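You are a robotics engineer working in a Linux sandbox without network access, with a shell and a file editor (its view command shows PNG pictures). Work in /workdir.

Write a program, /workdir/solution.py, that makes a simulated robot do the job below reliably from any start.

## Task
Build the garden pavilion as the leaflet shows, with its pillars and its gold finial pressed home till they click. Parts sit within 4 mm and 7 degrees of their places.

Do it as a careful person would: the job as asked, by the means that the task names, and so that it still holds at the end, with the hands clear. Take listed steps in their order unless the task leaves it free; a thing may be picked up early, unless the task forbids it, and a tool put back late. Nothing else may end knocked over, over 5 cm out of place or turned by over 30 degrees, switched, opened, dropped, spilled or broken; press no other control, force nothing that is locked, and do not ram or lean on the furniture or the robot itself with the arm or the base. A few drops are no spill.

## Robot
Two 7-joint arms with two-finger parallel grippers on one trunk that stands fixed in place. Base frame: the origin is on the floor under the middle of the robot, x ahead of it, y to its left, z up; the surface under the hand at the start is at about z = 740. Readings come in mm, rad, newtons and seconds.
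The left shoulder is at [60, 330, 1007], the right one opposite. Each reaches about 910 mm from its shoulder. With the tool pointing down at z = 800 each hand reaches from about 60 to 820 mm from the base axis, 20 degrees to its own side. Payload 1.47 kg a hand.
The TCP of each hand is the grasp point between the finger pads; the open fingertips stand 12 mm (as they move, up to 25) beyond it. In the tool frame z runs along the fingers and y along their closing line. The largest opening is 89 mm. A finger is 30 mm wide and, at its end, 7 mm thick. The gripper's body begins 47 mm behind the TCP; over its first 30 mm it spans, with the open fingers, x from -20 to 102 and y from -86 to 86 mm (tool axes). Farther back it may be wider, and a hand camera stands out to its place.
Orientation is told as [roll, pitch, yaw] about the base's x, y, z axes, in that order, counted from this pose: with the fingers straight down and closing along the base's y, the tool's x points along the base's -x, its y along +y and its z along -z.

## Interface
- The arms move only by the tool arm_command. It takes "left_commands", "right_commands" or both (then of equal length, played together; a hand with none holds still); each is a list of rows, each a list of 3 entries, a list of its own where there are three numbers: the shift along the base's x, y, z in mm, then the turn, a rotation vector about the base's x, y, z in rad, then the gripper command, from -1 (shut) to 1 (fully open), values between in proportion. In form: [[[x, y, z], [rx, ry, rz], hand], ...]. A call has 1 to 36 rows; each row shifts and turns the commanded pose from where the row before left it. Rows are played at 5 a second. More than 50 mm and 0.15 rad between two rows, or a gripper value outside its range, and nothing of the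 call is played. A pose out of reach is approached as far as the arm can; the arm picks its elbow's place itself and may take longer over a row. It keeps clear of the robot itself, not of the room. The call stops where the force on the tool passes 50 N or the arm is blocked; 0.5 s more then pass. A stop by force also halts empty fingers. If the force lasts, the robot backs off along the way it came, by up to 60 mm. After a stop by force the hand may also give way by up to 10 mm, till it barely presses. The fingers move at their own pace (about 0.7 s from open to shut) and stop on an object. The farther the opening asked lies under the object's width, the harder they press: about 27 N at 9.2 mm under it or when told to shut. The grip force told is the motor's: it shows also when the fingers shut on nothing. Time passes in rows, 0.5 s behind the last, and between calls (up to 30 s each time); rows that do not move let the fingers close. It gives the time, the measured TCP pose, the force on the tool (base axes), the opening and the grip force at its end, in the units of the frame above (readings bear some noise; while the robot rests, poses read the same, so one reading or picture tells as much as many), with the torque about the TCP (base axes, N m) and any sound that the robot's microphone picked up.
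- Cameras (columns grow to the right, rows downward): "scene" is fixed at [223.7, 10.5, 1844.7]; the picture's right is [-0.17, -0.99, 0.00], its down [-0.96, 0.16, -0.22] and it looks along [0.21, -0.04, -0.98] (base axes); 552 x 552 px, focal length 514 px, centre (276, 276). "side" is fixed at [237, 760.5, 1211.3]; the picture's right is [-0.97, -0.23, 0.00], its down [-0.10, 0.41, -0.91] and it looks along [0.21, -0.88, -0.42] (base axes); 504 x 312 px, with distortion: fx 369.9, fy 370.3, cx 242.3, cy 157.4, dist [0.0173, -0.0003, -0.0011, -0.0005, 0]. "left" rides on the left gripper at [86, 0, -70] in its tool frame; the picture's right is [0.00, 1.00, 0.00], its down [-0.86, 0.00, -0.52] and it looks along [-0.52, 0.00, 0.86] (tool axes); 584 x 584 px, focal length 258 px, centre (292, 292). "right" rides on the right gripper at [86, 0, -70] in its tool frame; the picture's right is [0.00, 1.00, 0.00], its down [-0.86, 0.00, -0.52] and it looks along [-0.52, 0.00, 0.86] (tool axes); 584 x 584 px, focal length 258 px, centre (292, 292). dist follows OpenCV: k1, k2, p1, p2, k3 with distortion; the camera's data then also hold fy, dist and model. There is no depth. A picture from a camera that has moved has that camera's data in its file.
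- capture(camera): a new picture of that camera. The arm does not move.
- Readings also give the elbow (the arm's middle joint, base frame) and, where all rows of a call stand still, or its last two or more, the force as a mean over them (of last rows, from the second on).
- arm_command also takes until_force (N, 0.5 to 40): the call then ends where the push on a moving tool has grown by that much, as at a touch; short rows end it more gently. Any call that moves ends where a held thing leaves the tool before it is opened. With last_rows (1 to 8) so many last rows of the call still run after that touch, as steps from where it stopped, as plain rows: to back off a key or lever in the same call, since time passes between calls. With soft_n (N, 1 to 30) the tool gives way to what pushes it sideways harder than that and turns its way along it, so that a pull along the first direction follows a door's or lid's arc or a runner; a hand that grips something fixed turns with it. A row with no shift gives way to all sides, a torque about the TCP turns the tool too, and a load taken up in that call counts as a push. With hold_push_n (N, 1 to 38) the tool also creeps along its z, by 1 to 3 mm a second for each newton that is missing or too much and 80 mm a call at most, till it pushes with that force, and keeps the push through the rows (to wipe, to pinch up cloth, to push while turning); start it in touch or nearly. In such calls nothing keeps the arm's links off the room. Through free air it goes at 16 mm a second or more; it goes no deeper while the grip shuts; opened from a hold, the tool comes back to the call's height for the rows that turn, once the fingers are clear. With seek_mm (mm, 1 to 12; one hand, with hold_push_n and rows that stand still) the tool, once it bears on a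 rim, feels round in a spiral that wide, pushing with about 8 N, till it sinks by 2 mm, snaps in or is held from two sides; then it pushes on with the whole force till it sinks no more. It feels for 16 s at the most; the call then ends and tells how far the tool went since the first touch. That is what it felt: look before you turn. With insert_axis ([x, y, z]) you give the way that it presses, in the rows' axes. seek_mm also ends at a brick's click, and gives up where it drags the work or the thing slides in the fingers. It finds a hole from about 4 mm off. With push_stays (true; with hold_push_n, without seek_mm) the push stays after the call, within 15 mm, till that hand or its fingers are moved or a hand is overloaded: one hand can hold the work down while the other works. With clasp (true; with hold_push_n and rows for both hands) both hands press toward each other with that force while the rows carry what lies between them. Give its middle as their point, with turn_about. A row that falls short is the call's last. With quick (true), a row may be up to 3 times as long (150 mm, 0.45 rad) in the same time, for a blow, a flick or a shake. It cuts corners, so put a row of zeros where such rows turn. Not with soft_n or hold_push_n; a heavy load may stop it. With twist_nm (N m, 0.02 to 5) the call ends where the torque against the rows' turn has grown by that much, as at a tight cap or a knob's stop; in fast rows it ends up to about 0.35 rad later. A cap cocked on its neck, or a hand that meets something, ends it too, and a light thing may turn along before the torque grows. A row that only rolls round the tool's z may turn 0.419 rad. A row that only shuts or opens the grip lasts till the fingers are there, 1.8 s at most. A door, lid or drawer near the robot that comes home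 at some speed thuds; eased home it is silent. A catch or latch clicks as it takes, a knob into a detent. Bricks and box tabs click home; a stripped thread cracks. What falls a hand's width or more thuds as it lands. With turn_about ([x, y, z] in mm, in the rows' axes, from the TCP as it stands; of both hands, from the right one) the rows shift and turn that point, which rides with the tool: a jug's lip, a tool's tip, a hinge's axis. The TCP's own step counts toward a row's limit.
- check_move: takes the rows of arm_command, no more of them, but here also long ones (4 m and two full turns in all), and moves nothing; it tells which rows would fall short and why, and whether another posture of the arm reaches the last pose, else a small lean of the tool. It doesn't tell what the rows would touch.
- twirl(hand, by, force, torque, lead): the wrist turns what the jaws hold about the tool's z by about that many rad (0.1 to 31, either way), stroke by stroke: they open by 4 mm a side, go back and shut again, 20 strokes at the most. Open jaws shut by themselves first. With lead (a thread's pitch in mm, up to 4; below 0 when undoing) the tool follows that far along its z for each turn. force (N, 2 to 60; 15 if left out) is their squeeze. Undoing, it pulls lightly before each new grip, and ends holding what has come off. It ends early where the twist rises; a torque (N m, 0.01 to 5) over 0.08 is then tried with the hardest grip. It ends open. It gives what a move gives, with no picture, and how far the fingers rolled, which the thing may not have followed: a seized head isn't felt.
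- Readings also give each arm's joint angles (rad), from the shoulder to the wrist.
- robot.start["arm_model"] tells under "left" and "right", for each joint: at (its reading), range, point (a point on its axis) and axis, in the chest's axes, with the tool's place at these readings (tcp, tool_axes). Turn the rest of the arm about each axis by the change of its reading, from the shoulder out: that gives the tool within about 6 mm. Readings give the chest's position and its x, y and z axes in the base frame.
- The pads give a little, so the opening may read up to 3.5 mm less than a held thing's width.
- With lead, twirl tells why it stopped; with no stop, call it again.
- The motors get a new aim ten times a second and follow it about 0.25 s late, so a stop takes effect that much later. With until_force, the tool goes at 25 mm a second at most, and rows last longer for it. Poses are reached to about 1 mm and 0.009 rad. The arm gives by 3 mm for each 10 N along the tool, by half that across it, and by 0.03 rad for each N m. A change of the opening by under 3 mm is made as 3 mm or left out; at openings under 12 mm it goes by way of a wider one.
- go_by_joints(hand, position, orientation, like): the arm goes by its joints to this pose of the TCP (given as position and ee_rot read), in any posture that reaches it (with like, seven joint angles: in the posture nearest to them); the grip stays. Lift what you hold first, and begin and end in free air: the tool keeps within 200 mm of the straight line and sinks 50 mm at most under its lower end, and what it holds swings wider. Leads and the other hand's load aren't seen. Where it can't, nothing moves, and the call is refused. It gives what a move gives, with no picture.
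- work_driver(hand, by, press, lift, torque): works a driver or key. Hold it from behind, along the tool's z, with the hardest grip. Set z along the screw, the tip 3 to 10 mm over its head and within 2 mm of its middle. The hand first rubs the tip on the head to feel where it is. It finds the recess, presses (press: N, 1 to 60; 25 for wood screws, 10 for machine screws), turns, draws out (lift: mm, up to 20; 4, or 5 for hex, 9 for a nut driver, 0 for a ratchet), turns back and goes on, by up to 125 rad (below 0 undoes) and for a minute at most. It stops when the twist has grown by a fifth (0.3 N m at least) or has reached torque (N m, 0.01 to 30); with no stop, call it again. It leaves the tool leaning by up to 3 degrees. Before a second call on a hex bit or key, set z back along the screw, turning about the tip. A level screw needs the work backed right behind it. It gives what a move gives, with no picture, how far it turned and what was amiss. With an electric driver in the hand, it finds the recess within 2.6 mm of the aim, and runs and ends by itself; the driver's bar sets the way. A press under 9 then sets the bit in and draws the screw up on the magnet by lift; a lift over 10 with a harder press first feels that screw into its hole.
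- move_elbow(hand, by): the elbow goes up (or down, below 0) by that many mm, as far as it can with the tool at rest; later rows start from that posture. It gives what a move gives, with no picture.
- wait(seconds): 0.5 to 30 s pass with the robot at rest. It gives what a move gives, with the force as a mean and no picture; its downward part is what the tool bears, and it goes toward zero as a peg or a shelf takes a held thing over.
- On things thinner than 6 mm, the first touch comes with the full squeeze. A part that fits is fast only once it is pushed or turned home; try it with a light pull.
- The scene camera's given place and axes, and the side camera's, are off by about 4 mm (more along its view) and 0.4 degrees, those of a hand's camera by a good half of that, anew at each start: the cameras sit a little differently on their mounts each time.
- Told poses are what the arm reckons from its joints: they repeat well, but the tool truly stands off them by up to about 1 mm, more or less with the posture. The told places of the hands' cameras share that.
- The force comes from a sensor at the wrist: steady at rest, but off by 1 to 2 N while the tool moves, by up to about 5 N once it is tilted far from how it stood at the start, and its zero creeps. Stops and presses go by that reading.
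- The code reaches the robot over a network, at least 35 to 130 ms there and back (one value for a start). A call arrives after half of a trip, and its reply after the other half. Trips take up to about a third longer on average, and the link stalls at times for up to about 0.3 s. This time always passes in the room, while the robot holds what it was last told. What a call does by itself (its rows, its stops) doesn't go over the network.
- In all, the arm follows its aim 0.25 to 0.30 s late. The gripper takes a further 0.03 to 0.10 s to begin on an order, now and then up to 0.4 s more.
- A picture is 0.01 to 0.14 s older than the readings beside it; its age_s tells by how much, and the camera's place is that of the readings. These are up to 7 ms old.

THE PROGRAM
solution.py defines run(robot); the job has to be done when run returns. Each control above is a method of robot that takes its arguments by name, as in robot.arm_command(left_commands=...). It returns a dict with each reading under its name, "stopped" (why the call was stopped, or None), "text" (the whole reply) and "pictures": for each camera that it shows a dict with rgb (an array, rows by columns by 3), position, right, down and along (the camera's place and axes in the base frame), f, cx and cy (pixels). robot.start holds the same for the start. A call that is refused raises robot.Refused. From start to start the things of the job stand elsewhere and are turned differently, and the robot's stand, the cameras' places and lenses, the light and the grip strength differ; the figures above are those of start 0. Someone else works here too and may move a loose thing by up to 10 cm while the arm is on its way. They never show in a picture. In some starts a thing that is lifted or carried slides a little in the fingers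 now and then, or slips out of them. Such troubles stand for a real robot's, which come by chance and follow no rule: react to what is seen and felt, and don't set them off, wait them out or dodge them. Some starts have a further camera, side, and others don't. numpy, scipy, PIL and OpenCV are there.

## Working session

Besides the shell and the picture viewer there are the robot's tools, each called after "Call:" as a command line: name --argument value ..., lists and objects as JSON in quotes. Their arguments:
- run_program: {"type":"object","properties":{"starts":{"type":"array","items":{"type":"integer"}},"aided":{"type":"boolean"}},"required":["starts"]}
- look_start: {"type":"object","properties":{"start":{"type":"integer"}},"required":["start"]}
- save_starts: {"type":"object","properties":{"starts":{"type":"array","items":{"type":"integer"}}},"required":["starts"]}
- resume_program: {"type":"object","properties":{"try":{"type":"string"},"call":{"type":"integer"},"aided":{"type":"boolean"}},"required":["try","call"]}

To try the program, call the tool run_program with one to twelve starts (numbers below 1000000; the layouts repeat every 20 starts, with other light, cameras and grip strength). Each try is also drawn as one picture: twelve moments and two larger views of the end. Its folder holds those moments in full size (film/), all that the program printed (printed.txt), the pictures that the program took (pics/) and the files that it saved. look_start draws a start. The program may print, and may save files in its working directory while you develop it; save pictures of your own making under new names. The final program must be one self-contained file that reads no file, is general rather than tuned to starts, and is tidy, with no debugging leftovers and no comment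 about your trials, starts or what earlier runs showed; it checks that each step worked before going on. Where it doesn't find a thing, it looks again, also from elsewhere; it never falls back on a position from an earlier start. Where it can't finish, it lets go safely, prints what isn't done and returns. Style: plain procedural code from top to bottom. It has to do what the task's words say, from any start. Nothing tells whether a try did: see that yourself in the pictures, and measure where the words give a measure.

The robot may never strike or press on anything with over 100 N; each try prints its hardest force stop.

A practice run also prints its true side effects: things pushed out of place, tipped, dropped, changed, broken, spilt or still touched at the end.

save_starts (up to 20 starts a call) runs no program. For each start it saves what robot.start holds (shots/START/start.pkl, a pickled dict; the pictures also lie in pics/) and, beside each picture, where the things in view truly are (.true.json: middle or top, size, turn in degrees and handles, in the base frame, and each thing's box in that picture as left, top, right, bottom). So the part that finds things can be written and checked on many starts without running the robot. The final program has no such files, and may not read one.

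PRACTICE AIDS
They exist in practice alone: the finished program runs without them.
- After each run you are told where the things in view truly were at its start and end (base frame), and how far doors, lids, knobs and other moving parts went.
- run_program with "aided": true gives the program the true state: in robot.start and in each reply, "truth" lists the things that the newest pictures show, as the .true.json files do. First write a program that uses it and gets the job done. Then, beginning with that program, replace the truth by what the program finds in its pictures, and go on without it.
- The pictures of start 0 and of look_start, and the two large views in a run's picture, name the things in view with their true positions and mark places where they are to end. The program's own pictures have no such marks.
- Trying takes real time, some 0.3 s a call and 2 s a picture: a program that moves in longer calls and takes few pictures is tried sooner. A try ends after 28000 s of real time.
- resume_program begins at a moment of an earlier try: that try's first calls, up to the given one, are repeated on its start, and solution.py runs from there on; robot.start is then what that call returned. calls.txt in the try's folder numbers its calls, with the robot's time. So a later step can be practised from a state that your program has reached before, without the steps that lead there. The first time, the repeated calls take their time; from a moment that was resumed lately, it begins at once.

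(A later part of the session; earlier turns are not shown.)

View /tmp/a.png

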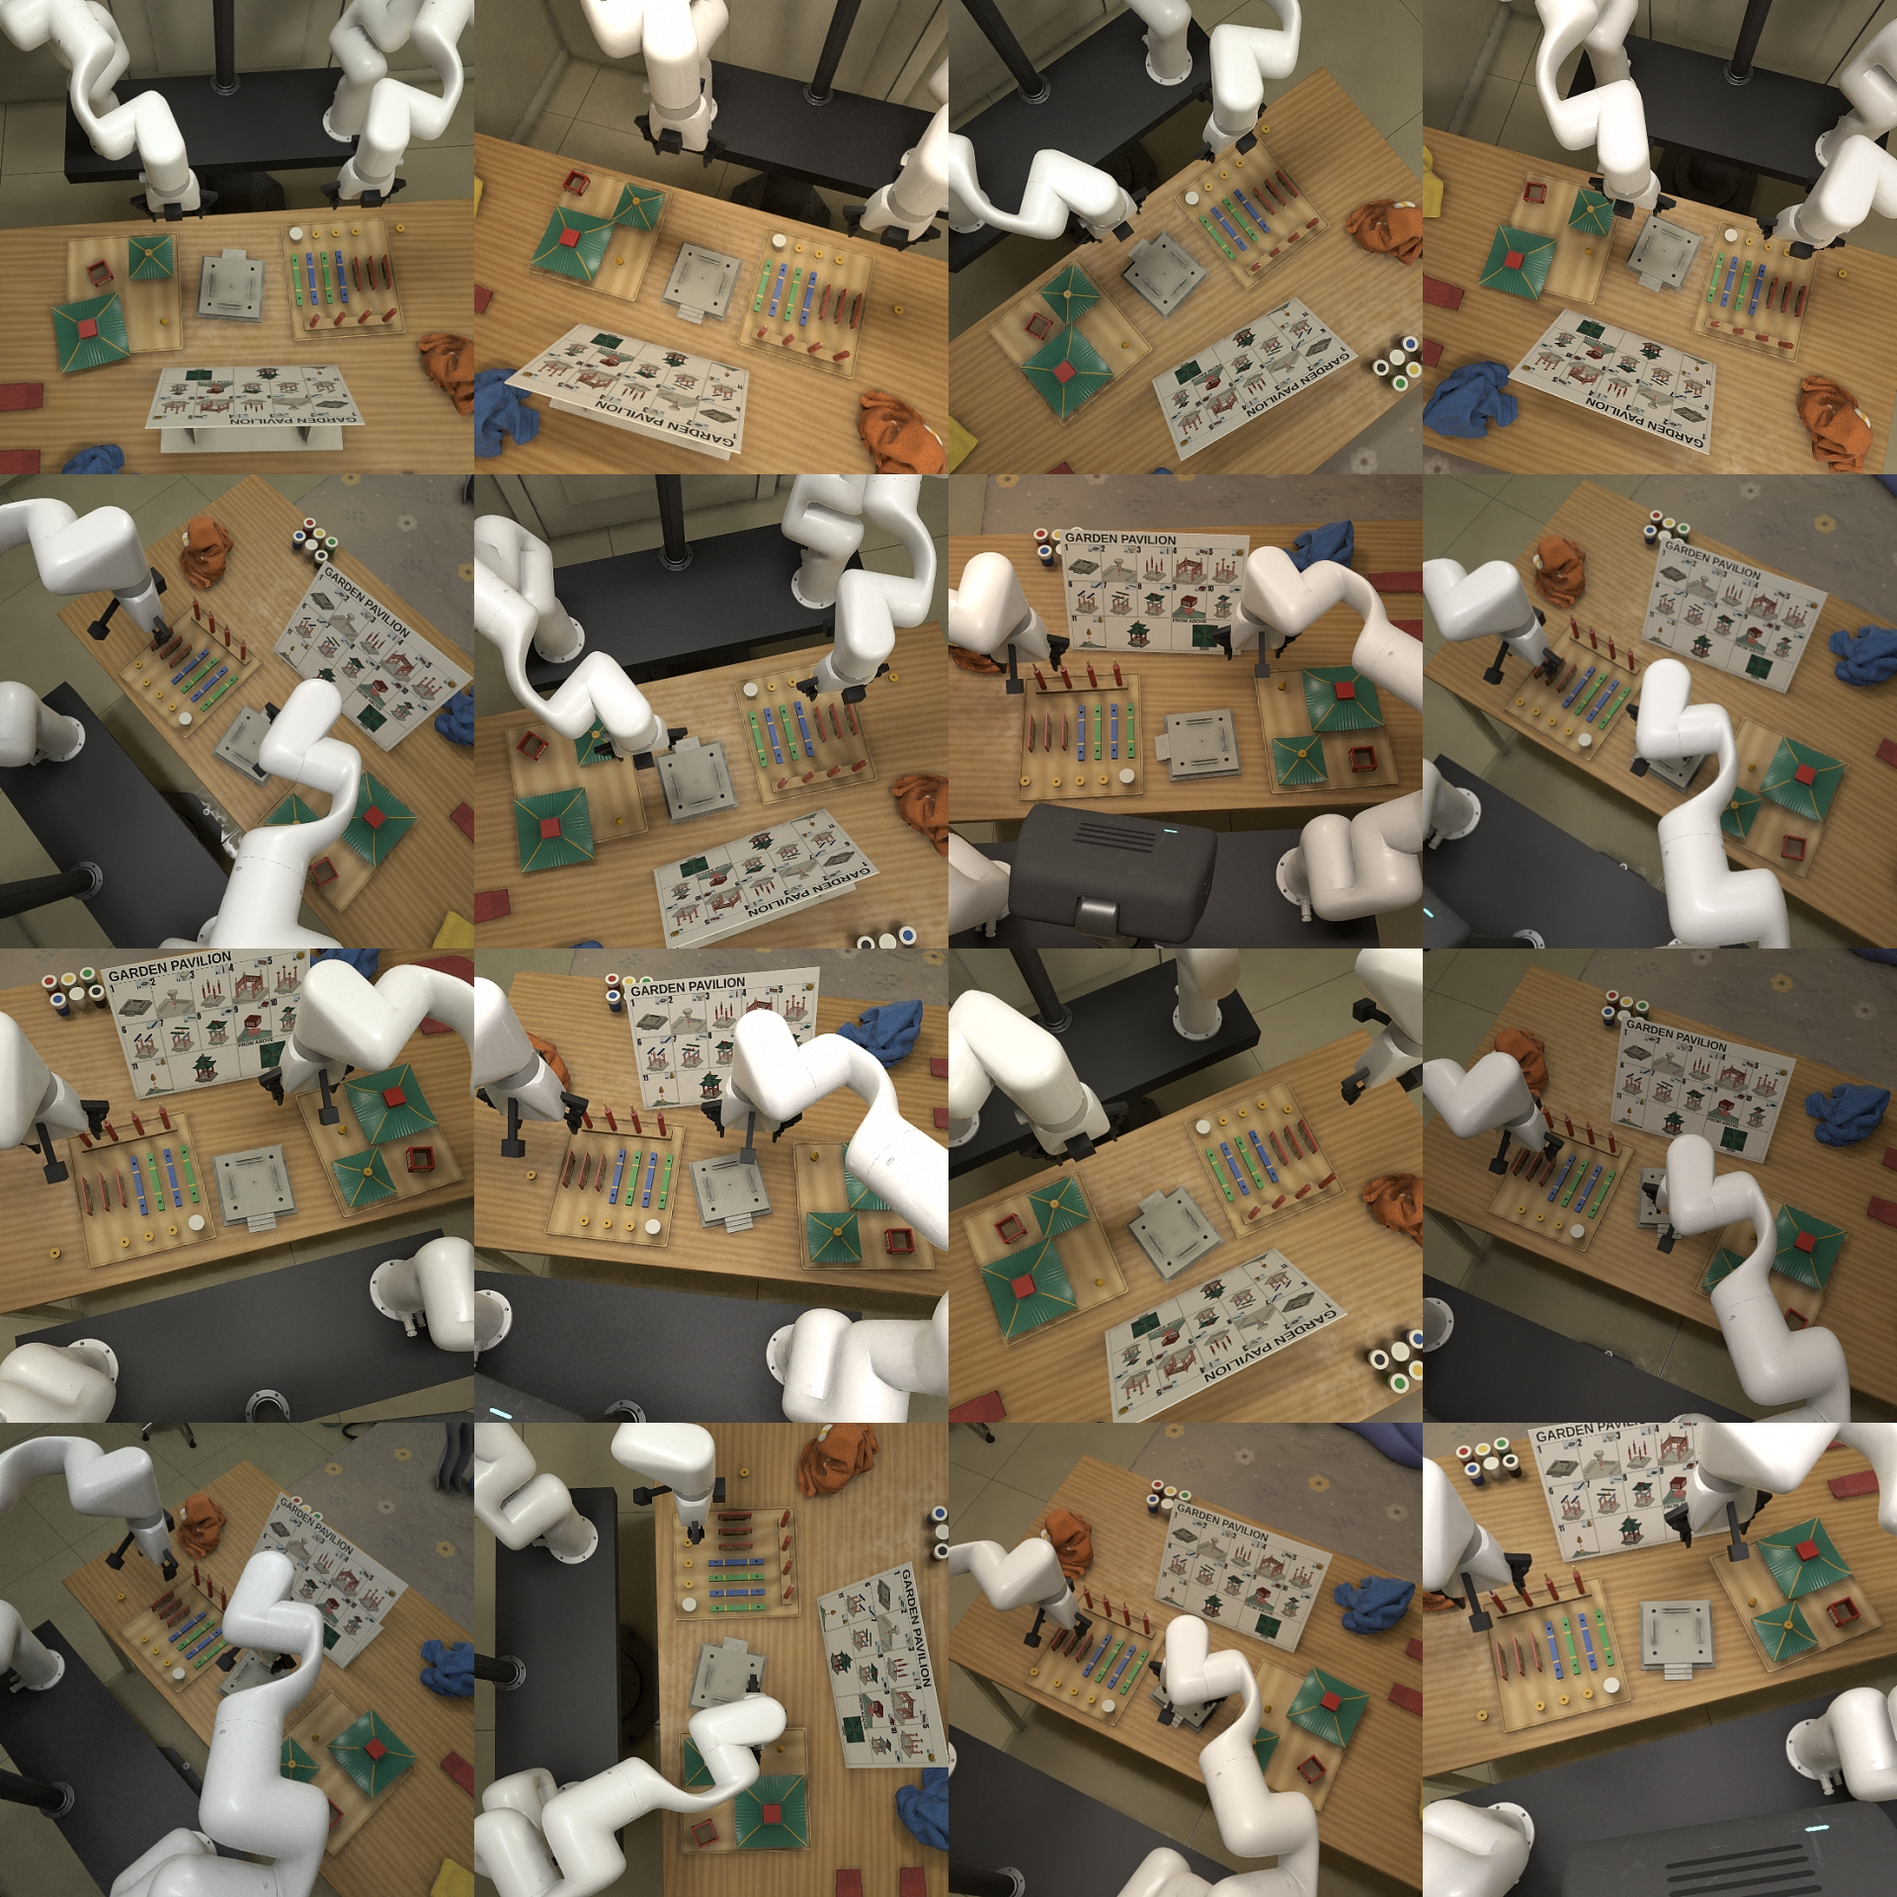

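```bash
cd /workdir; mkdir -p dev; cat > dev/base.py <<'E'
import numpy as np, cv2, pickle
from scipy.spatial.transform import Rotation as Rot
DOWN=np.diag([-1.,1.,-1.])
S={}
def upd(r):
    S.update(r); return r
def rot(v): return Rot.from_rotvec(np.array(v,float)).as_matrix()
def pose(h):
    return np.array(S[h+'_position'],float), Rot.from_euler('xyz',S[h+'_ee_rot']).as_matrix()@DOWN
def ori(yaw=0,pitch=0,roll=0):
    return Rot.from_euler('xyz',np.radians([roll,pitch,yaw])).as_matrix()@DOWN
G={'left':1.,'right':1.}
def move(robot,h,p,R=None,g=None,step=40,**kw):
    p0,R0=pose(h)
    if g is not None: G[h]=g
    d=np.array(p,float)-p0
    w=np.zeros(3) if R is None else Rot.from_matrix(R@R0.T).as_rotvec()
    n=int(max(1,np.ceil(np.linalg.norm(d)/step),np.ceil(np.linalg.norm(w)/0.14)))
    rows=[[list(d/n),list(w/n),G[h]] for _ in range(n)]
    for i in range(0,n,36):
        r=upd(robot.arm_command(**{h+'_commands':rows[i:i+36]},**kw))
        if r['stopped']: print('STOP',r['stopped']); break
    return r
def camat(robot,h,c,R):
    return move(robot,h,np.array(c)-R@np.array([86,0,-70.]),R)
def ray(c,u,v):
    d=np.array(c['right'])*(u-c['cx'])/c['f']+np.array(c['down'])*(v-c['cy'])/c['f']+np.array(c['along']); return d/np.linalg.norm(d)
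def tri(obs):
    A=np.zeros((3,3));b=np.zeros(3)
    for c,u,v in obs:
        d=ray(c,u,v);M=np.eye(3)-np.outer(d,d);A+=M;b+=M@np.array(c['position'])
    return np.linalg.solve(A,b)
E
python3 -c "
import sys;sys.path.insert(0,'dev')
from base import *
P=pickle.load(open('shots/0/start.pkl','rb'))['pictures']
for a,b in [((213,28),(22,80)),((438,20),(143,54)),((227,164),(95,153))]: print(tri([(P['scene'],*a),(P['side'],*b)]))
print(tri([(P['right'],219,319),(P['side'],195,95)]))
"
```

```text
[930.89668139  26.78806141 994.84043021]
[ 858.12243121 -408.62246439  995.55876341]
[737.38171618  48.65773691 834.2138999 ]
[ 635.48788567 -345.93999262  870.05260772]
```

```bash
cd /workdir; python3 -c "
import sys;sys.path.insert(0,'dev')
from base import *
P=pickle.load(open('shots/0/start.pkl','rb'))['pictures']
print(tri([(P['right'],475,342),(P['scene'],227,164)]))
print(tri([(P['right'],219,319),(P['left'],49,361)]))
print(tri([(P['left'],241,372),(P['scene'],227,164)]))
cv2.imwrite('/tmp/a.png',cv2.resize(P['side']['rgb'],None,fx=3,fy=3,interpolation=cv2.INTER_CUBIC)[:,:,::-1])
"
```

```text
[745.70101603  36.44668645 740.9419795 ]
[ 701.02813344 -390.19478063  739.9306441 ]
[747.69439742  33.87696614 735.64569265]
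```

View /tmp/a.png

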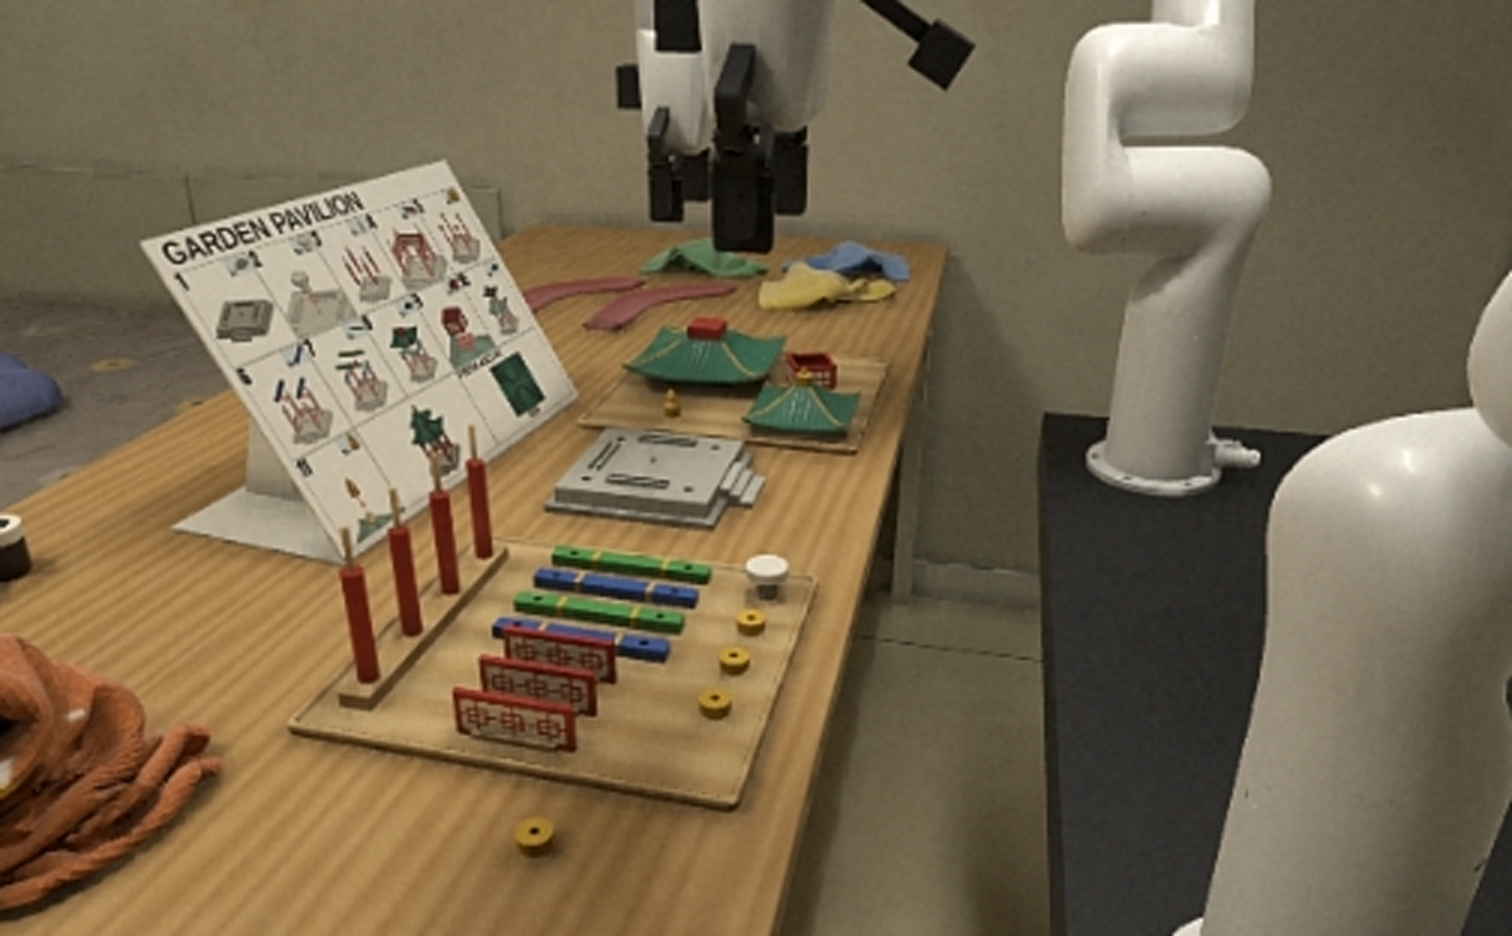

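```bash
cd /workdir; cat dev/base.py > solution.py; cat >> solution.py <<'E'
def run(robot):
    upd(robot.start)
    PICS=[]
    def snap(h):
        r=robot.capture(camera=h); PICS.append(r['pictures'][h]); return r
    bl=np.array([746,36,741.]);br=np.array([701,-390,740.])
    ex=(br-bl)/np.linalg.norm(br-bl); back=np.array([0.994,-0.105,0]); up=back*0.574+np.array([0,0,0.819]); n=-back*0.819+np.array([0,0,0.574])
    r=move(robot,'left',[400,330,1050],ori()); print(r['text'],list(r['pictures']),list(r))
    R=ori(-6,-24)
    for a,b in [(75,240),(215,240),(355,240),(355,150),(215,150),(75,150),(75,80),(215,80),(355,80)]:
        r=camat(robot,'right',bl+ex*a+up*b+n*150,R); print(r['right_position'],r['stopped'])
        r=snap('right')
    print(r['text'],list(r))
    move(robot,'right',[526,-183,900],ori())
    move(robot,'right',[560,-183,830],ori());snap('right')
    move(robot,'right',[560,-183,900],ori(0,25));snap('right')
    move(robot,'right',[560,-340,900],ori())
    move(robot,'right',[560,-340,830],ori());snap('right')
    move(robot,'right',[560,-340,900],ori())
    move(robot,'right',[450,-400,860],ori());snap('right')
    move(robot,'right',[560,-490,860],ori());snap('right')
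    move(robot,'right',[500,-490,1000],ori())
    move(robot,'left',[420,60,900],ori())
    move(robot,'left',[386,30,810],ori());snap('left')
    move(robot,'left',[530,80,830],ori());snap('left')
    move(robot,'left',[550,110,850],ori(0,-30));snap('left')
    pickle.dump(PICS,open('pics.pkl','wb'))
E
```

```text
(no output)
```

Call:
run_program --starts '[0]' --aided true

```text
start 0: the program ran to its end; ended at 40 s after 40 calls; force stops 0; side effects: none; picture: runs/002_start0/film.png
truly, at the start (base frame, mm): stone terrace middle [526.0, -183.0, 755.0], turned -90.0 degrees; tiny round table middle [386.0, 6.0, 760.0], turned -91.0 degrees; gold capital middle [461.0, 303.0, 746.0], turned -139.0 degrees; gold capital middle [388.0, 164.0, 752.0], turned -91.0 degrees; gold capital middle [388.0, 112.0, 752.0], turned -91.0 degrees; gold capital middle [387.0, 60.0, 752.0], turned -91.0 degrees; lattice railing middle [507.0, 223.0, 763.0], turned -1.0 degrees; lattice railing middle [507.0, 185.0, 763.0], turned -1.0 degrees; lattice railing middle [506.0, 147.0, 763.0], turned -1.0 degrees; blue beam middle [505.0, 109.0, 751.0], turned -1.0 degrees; blue beam middle [504.0, 33.0, 751.0], turned -1.0 degrees; green beam middle [505.0, 71.0, 751.0], turned -1.0 degrees; green beam middle [503.0, -5.0, 751.0], turned -1.0 degrees; large roof middle [563.0, -491.0, 778.0], turned -91.0 degrees; window storey middle [434.0, -485.0, 761.0], turned -157.0 degrees; small roof middle [423.0, -369.0, 776.0], turned -91.0 degrees
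truly, at the end (base frame, mm): stone terrace middle [526.0, -183.0, 755.0], turned -90.0 degrees; tiny round table middle [386.0, 6.0, 760.0], turned -91.0 degrees; gold capital middle [461.0, 303.0, 746.0], turned -139.0 degrees; gold capital middle [388.0, 164.0, 752.0], turned -91.0 degrees; gold capital middle [388.0, 112.0, 752.0], turned -91.0 degrees; gold capital middle [387.0, 60.0, 752.0], turned -91.0 degrees; lattice railing middle [507.0, 223.0, 763.0], turned -1.0 degrees; lattice railing middle [507.0, 185.0, 763.0], turned -1.0 degrees; lattice railing middle [506.0, 147.0, 763.0], turned -1.0 degrees; blue beam middle [505.0, 109.0, 751.0], turned -1.0 degrees; blue beam middle [504.0, 33.0, 751.0], turned -1.0 degrees; green beam middle [505.0, 71.0, 751.0], turned -1.0 degrees; green beam middle [503.0, -5.0, 751.0], turned -1.0 degrees; large roof middle [563.0, -491.0, 778.0], turned -91.0 degrees; window storey middle [434.0, -485.0, 761.0], turned -157.0 degrees; small roof middle [423.0, -369.0, 776.0], turned -91.0 degrees
clock: 1.7
left_position: [400.8, 330.8, 1049.4]
left_ee_rot: [-0.002, 0.002, 0.002]
left_contact_force: [0.1, -0.1, -0.2]
left_moment: [0.01, 0.0, 0.01]
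left_opening: 88.7
left_grip_force: 0.1
left_joint angles: [0.901, -0.648, -0.672, 2.234, -0.386, 1.452, -2.756]
left_elbow: [-3.9, 463.1, 1264.9]
right_position: [529.9, -272.4, 1001.7]
right_ee_rot: [0.0, -0.002, -0.002]
right_contact_force: [0.3, 0.1, 0.0]
right_moment: [-0.02, 0.03, -0.01]
right_opening: 88.7
right_grip_force: 0.1
right_joint angles: [-1.365, 0.421, 1.682, 1.932, -0.436, 1.285, -2.681]
right_elbow: [133.9, -431.1, 1277.1]
left joints allow a turn about the tool's z of: [1.222, -6.283]
chest position: [0.1, -0.0, 1007.0]
chest axes: [[1.0, 0.0001, -0.0001], [-0.0001, 1.0, 0.0], [0.0001, 0.0, 1.0]] [] ['stopped', 'text', 'clock', 'left_position', 'left_ee_rot', 'left_contact_force', 'left_moment', 'left_opening', 'left_grip_force', 'left_joint angles', 'left_elbow', 'right_position', 'right_ee_rot', 'right_contact_force', 'right_moment', 'right_opening', 'right_grip_force', 'right_joint angles', 'right_elbow', "left joints allow a turn about the tool's z of", 'chest position', 'chest axes', 'truth', 'pictures']
[784.6, -98.4, 995.5] None
[816.2, -151.7, 994.9] None
[829.2, -329.6, 993.8] None
[778.3, -324.8, 919.6] None
[794.3, -185.8, 920.5] None
[807.1, -47.6, 921.3] None
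[769.4, -40.2, 863.6] None
[752.5, -180.4, 863.4] None
[738.7, -319.5, 862.4] None
taken ['stopped', 'text', 'taken', 'truth', 'pictures']
```

```bash
cd /workdir; ls -R runs/002_start0 | head -90 | tr '\n' ' '; head -8 runs/002_start0/calls.txt | cut -c1-300; python3 -c "
import pickle,cv2,numpy as np
P=pickle.load(open('runs/002_start0/pics.pkl','rb'))
m=[p['rgb'][::-1,::-1,::-1][130:] for p in P[:9]]
cv2.imwrite('/tmp/a.png',np.vstack([np.hstack(m[:3]),np.hstack(m[3:6][::-1]),np.hstack(m[6:9])]))
"
```

```text
runs/002_start0: calls.txt film film.png pics pics.pkl printed.txt solution.py  runs/002_start0/film: 00_0s.png 01_6s.png 02_6s.png 03_13s.png 04_18s.png 05_18s.png 06_24s.png 07_24s.png 08_31s.png 09_36s.png 10_36s.png 11_40s.png  runs/002_start0/pics: 000_left.json 000_left.png 000_right.json 000_right.png 000_scene.json 000_scene.png 000_side.json 000_side.png 003_right.json 003_right.png 006_right.json 006_right.png 008_right.json 008_right.png 010_right.json 010_right.png 012_right.json 012_right.png 015_right.json 015_right.png 017_right.json 017_right.png 019_right.json 019_right.png 022_right.json 022_right.png 025_right.json 025_right.png 028_right.json 028_right.png 031_right.json 031_right.png 035_right.json 035_right.png 037_right.json 037_right.png 042_left.json 042_left.png 044_left.json 044_left.png 046_left.json 046_left.png 1 1.7 s arm_command
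2 4.1 s arm_command
3 4.2 s capture
4 5.8 s arm_command
5 5.8 s capture
6 7.5 s arm_command
7 7.6 s capture
8 9.0 s arm_command
```

View /tmp/a.png

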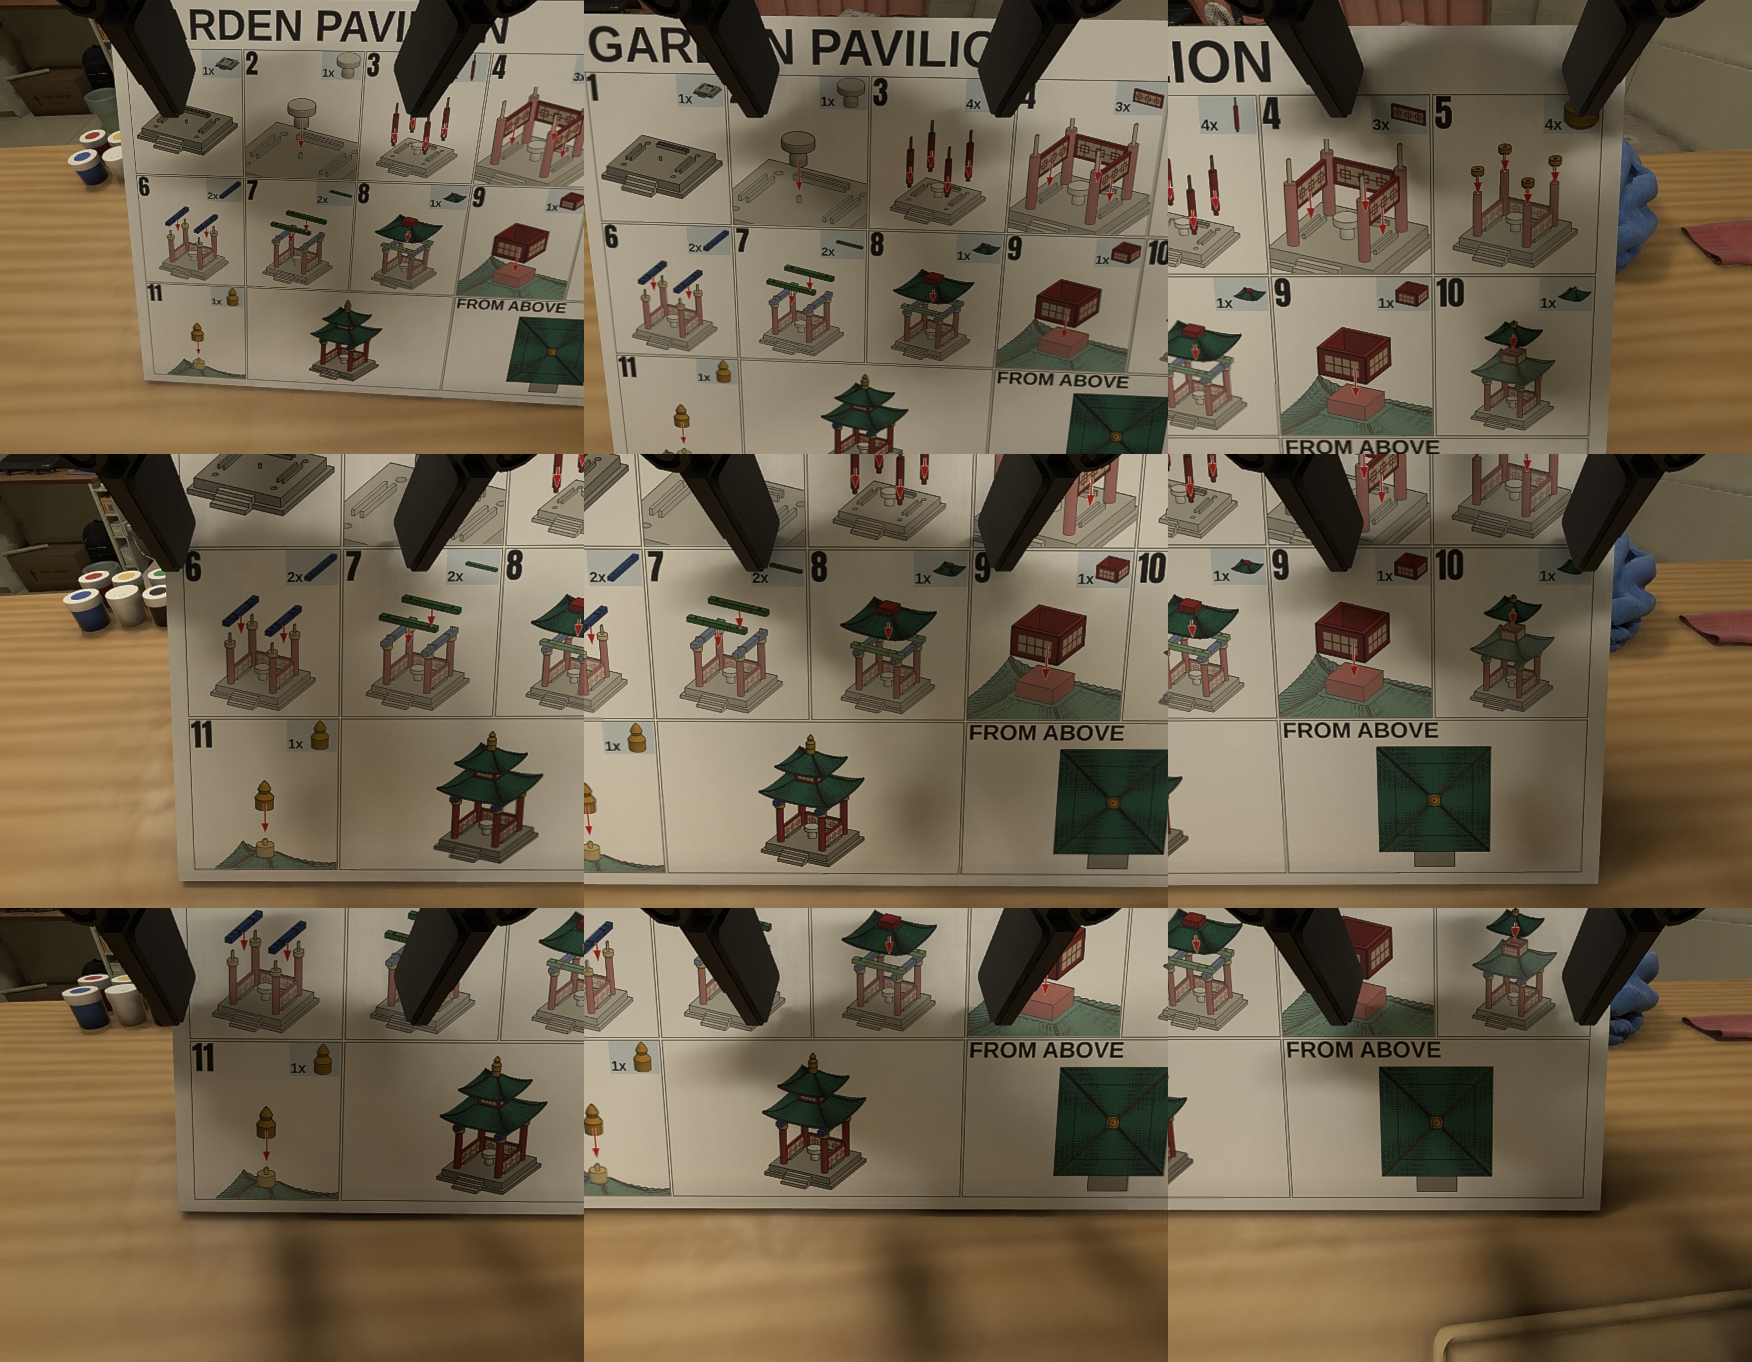

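```bash
cd /workdir; python3 -c "
import pickle,cv2,numpy as np
P=pickle.load(open('runs/002_start0/pics.pkl','rb'))
m=[cv2.resize(p['rgb'][::-1,::-1,::-1][90:],None,fx=1.6,fy=1.6,interpolation=cv2.INTER_CUBIC) for p in P[9:]]
cv2.imwrite('/tmp/a.png',np.vstack([np.hstack(m[:2]),np.hstack(m[2:4])]))
cv2.imwrite('/tmp/b.png',np.vstack([np.hstack(m[4:6]),np.hstack(m[6:8])]))
"
```

```text
(no output)
```

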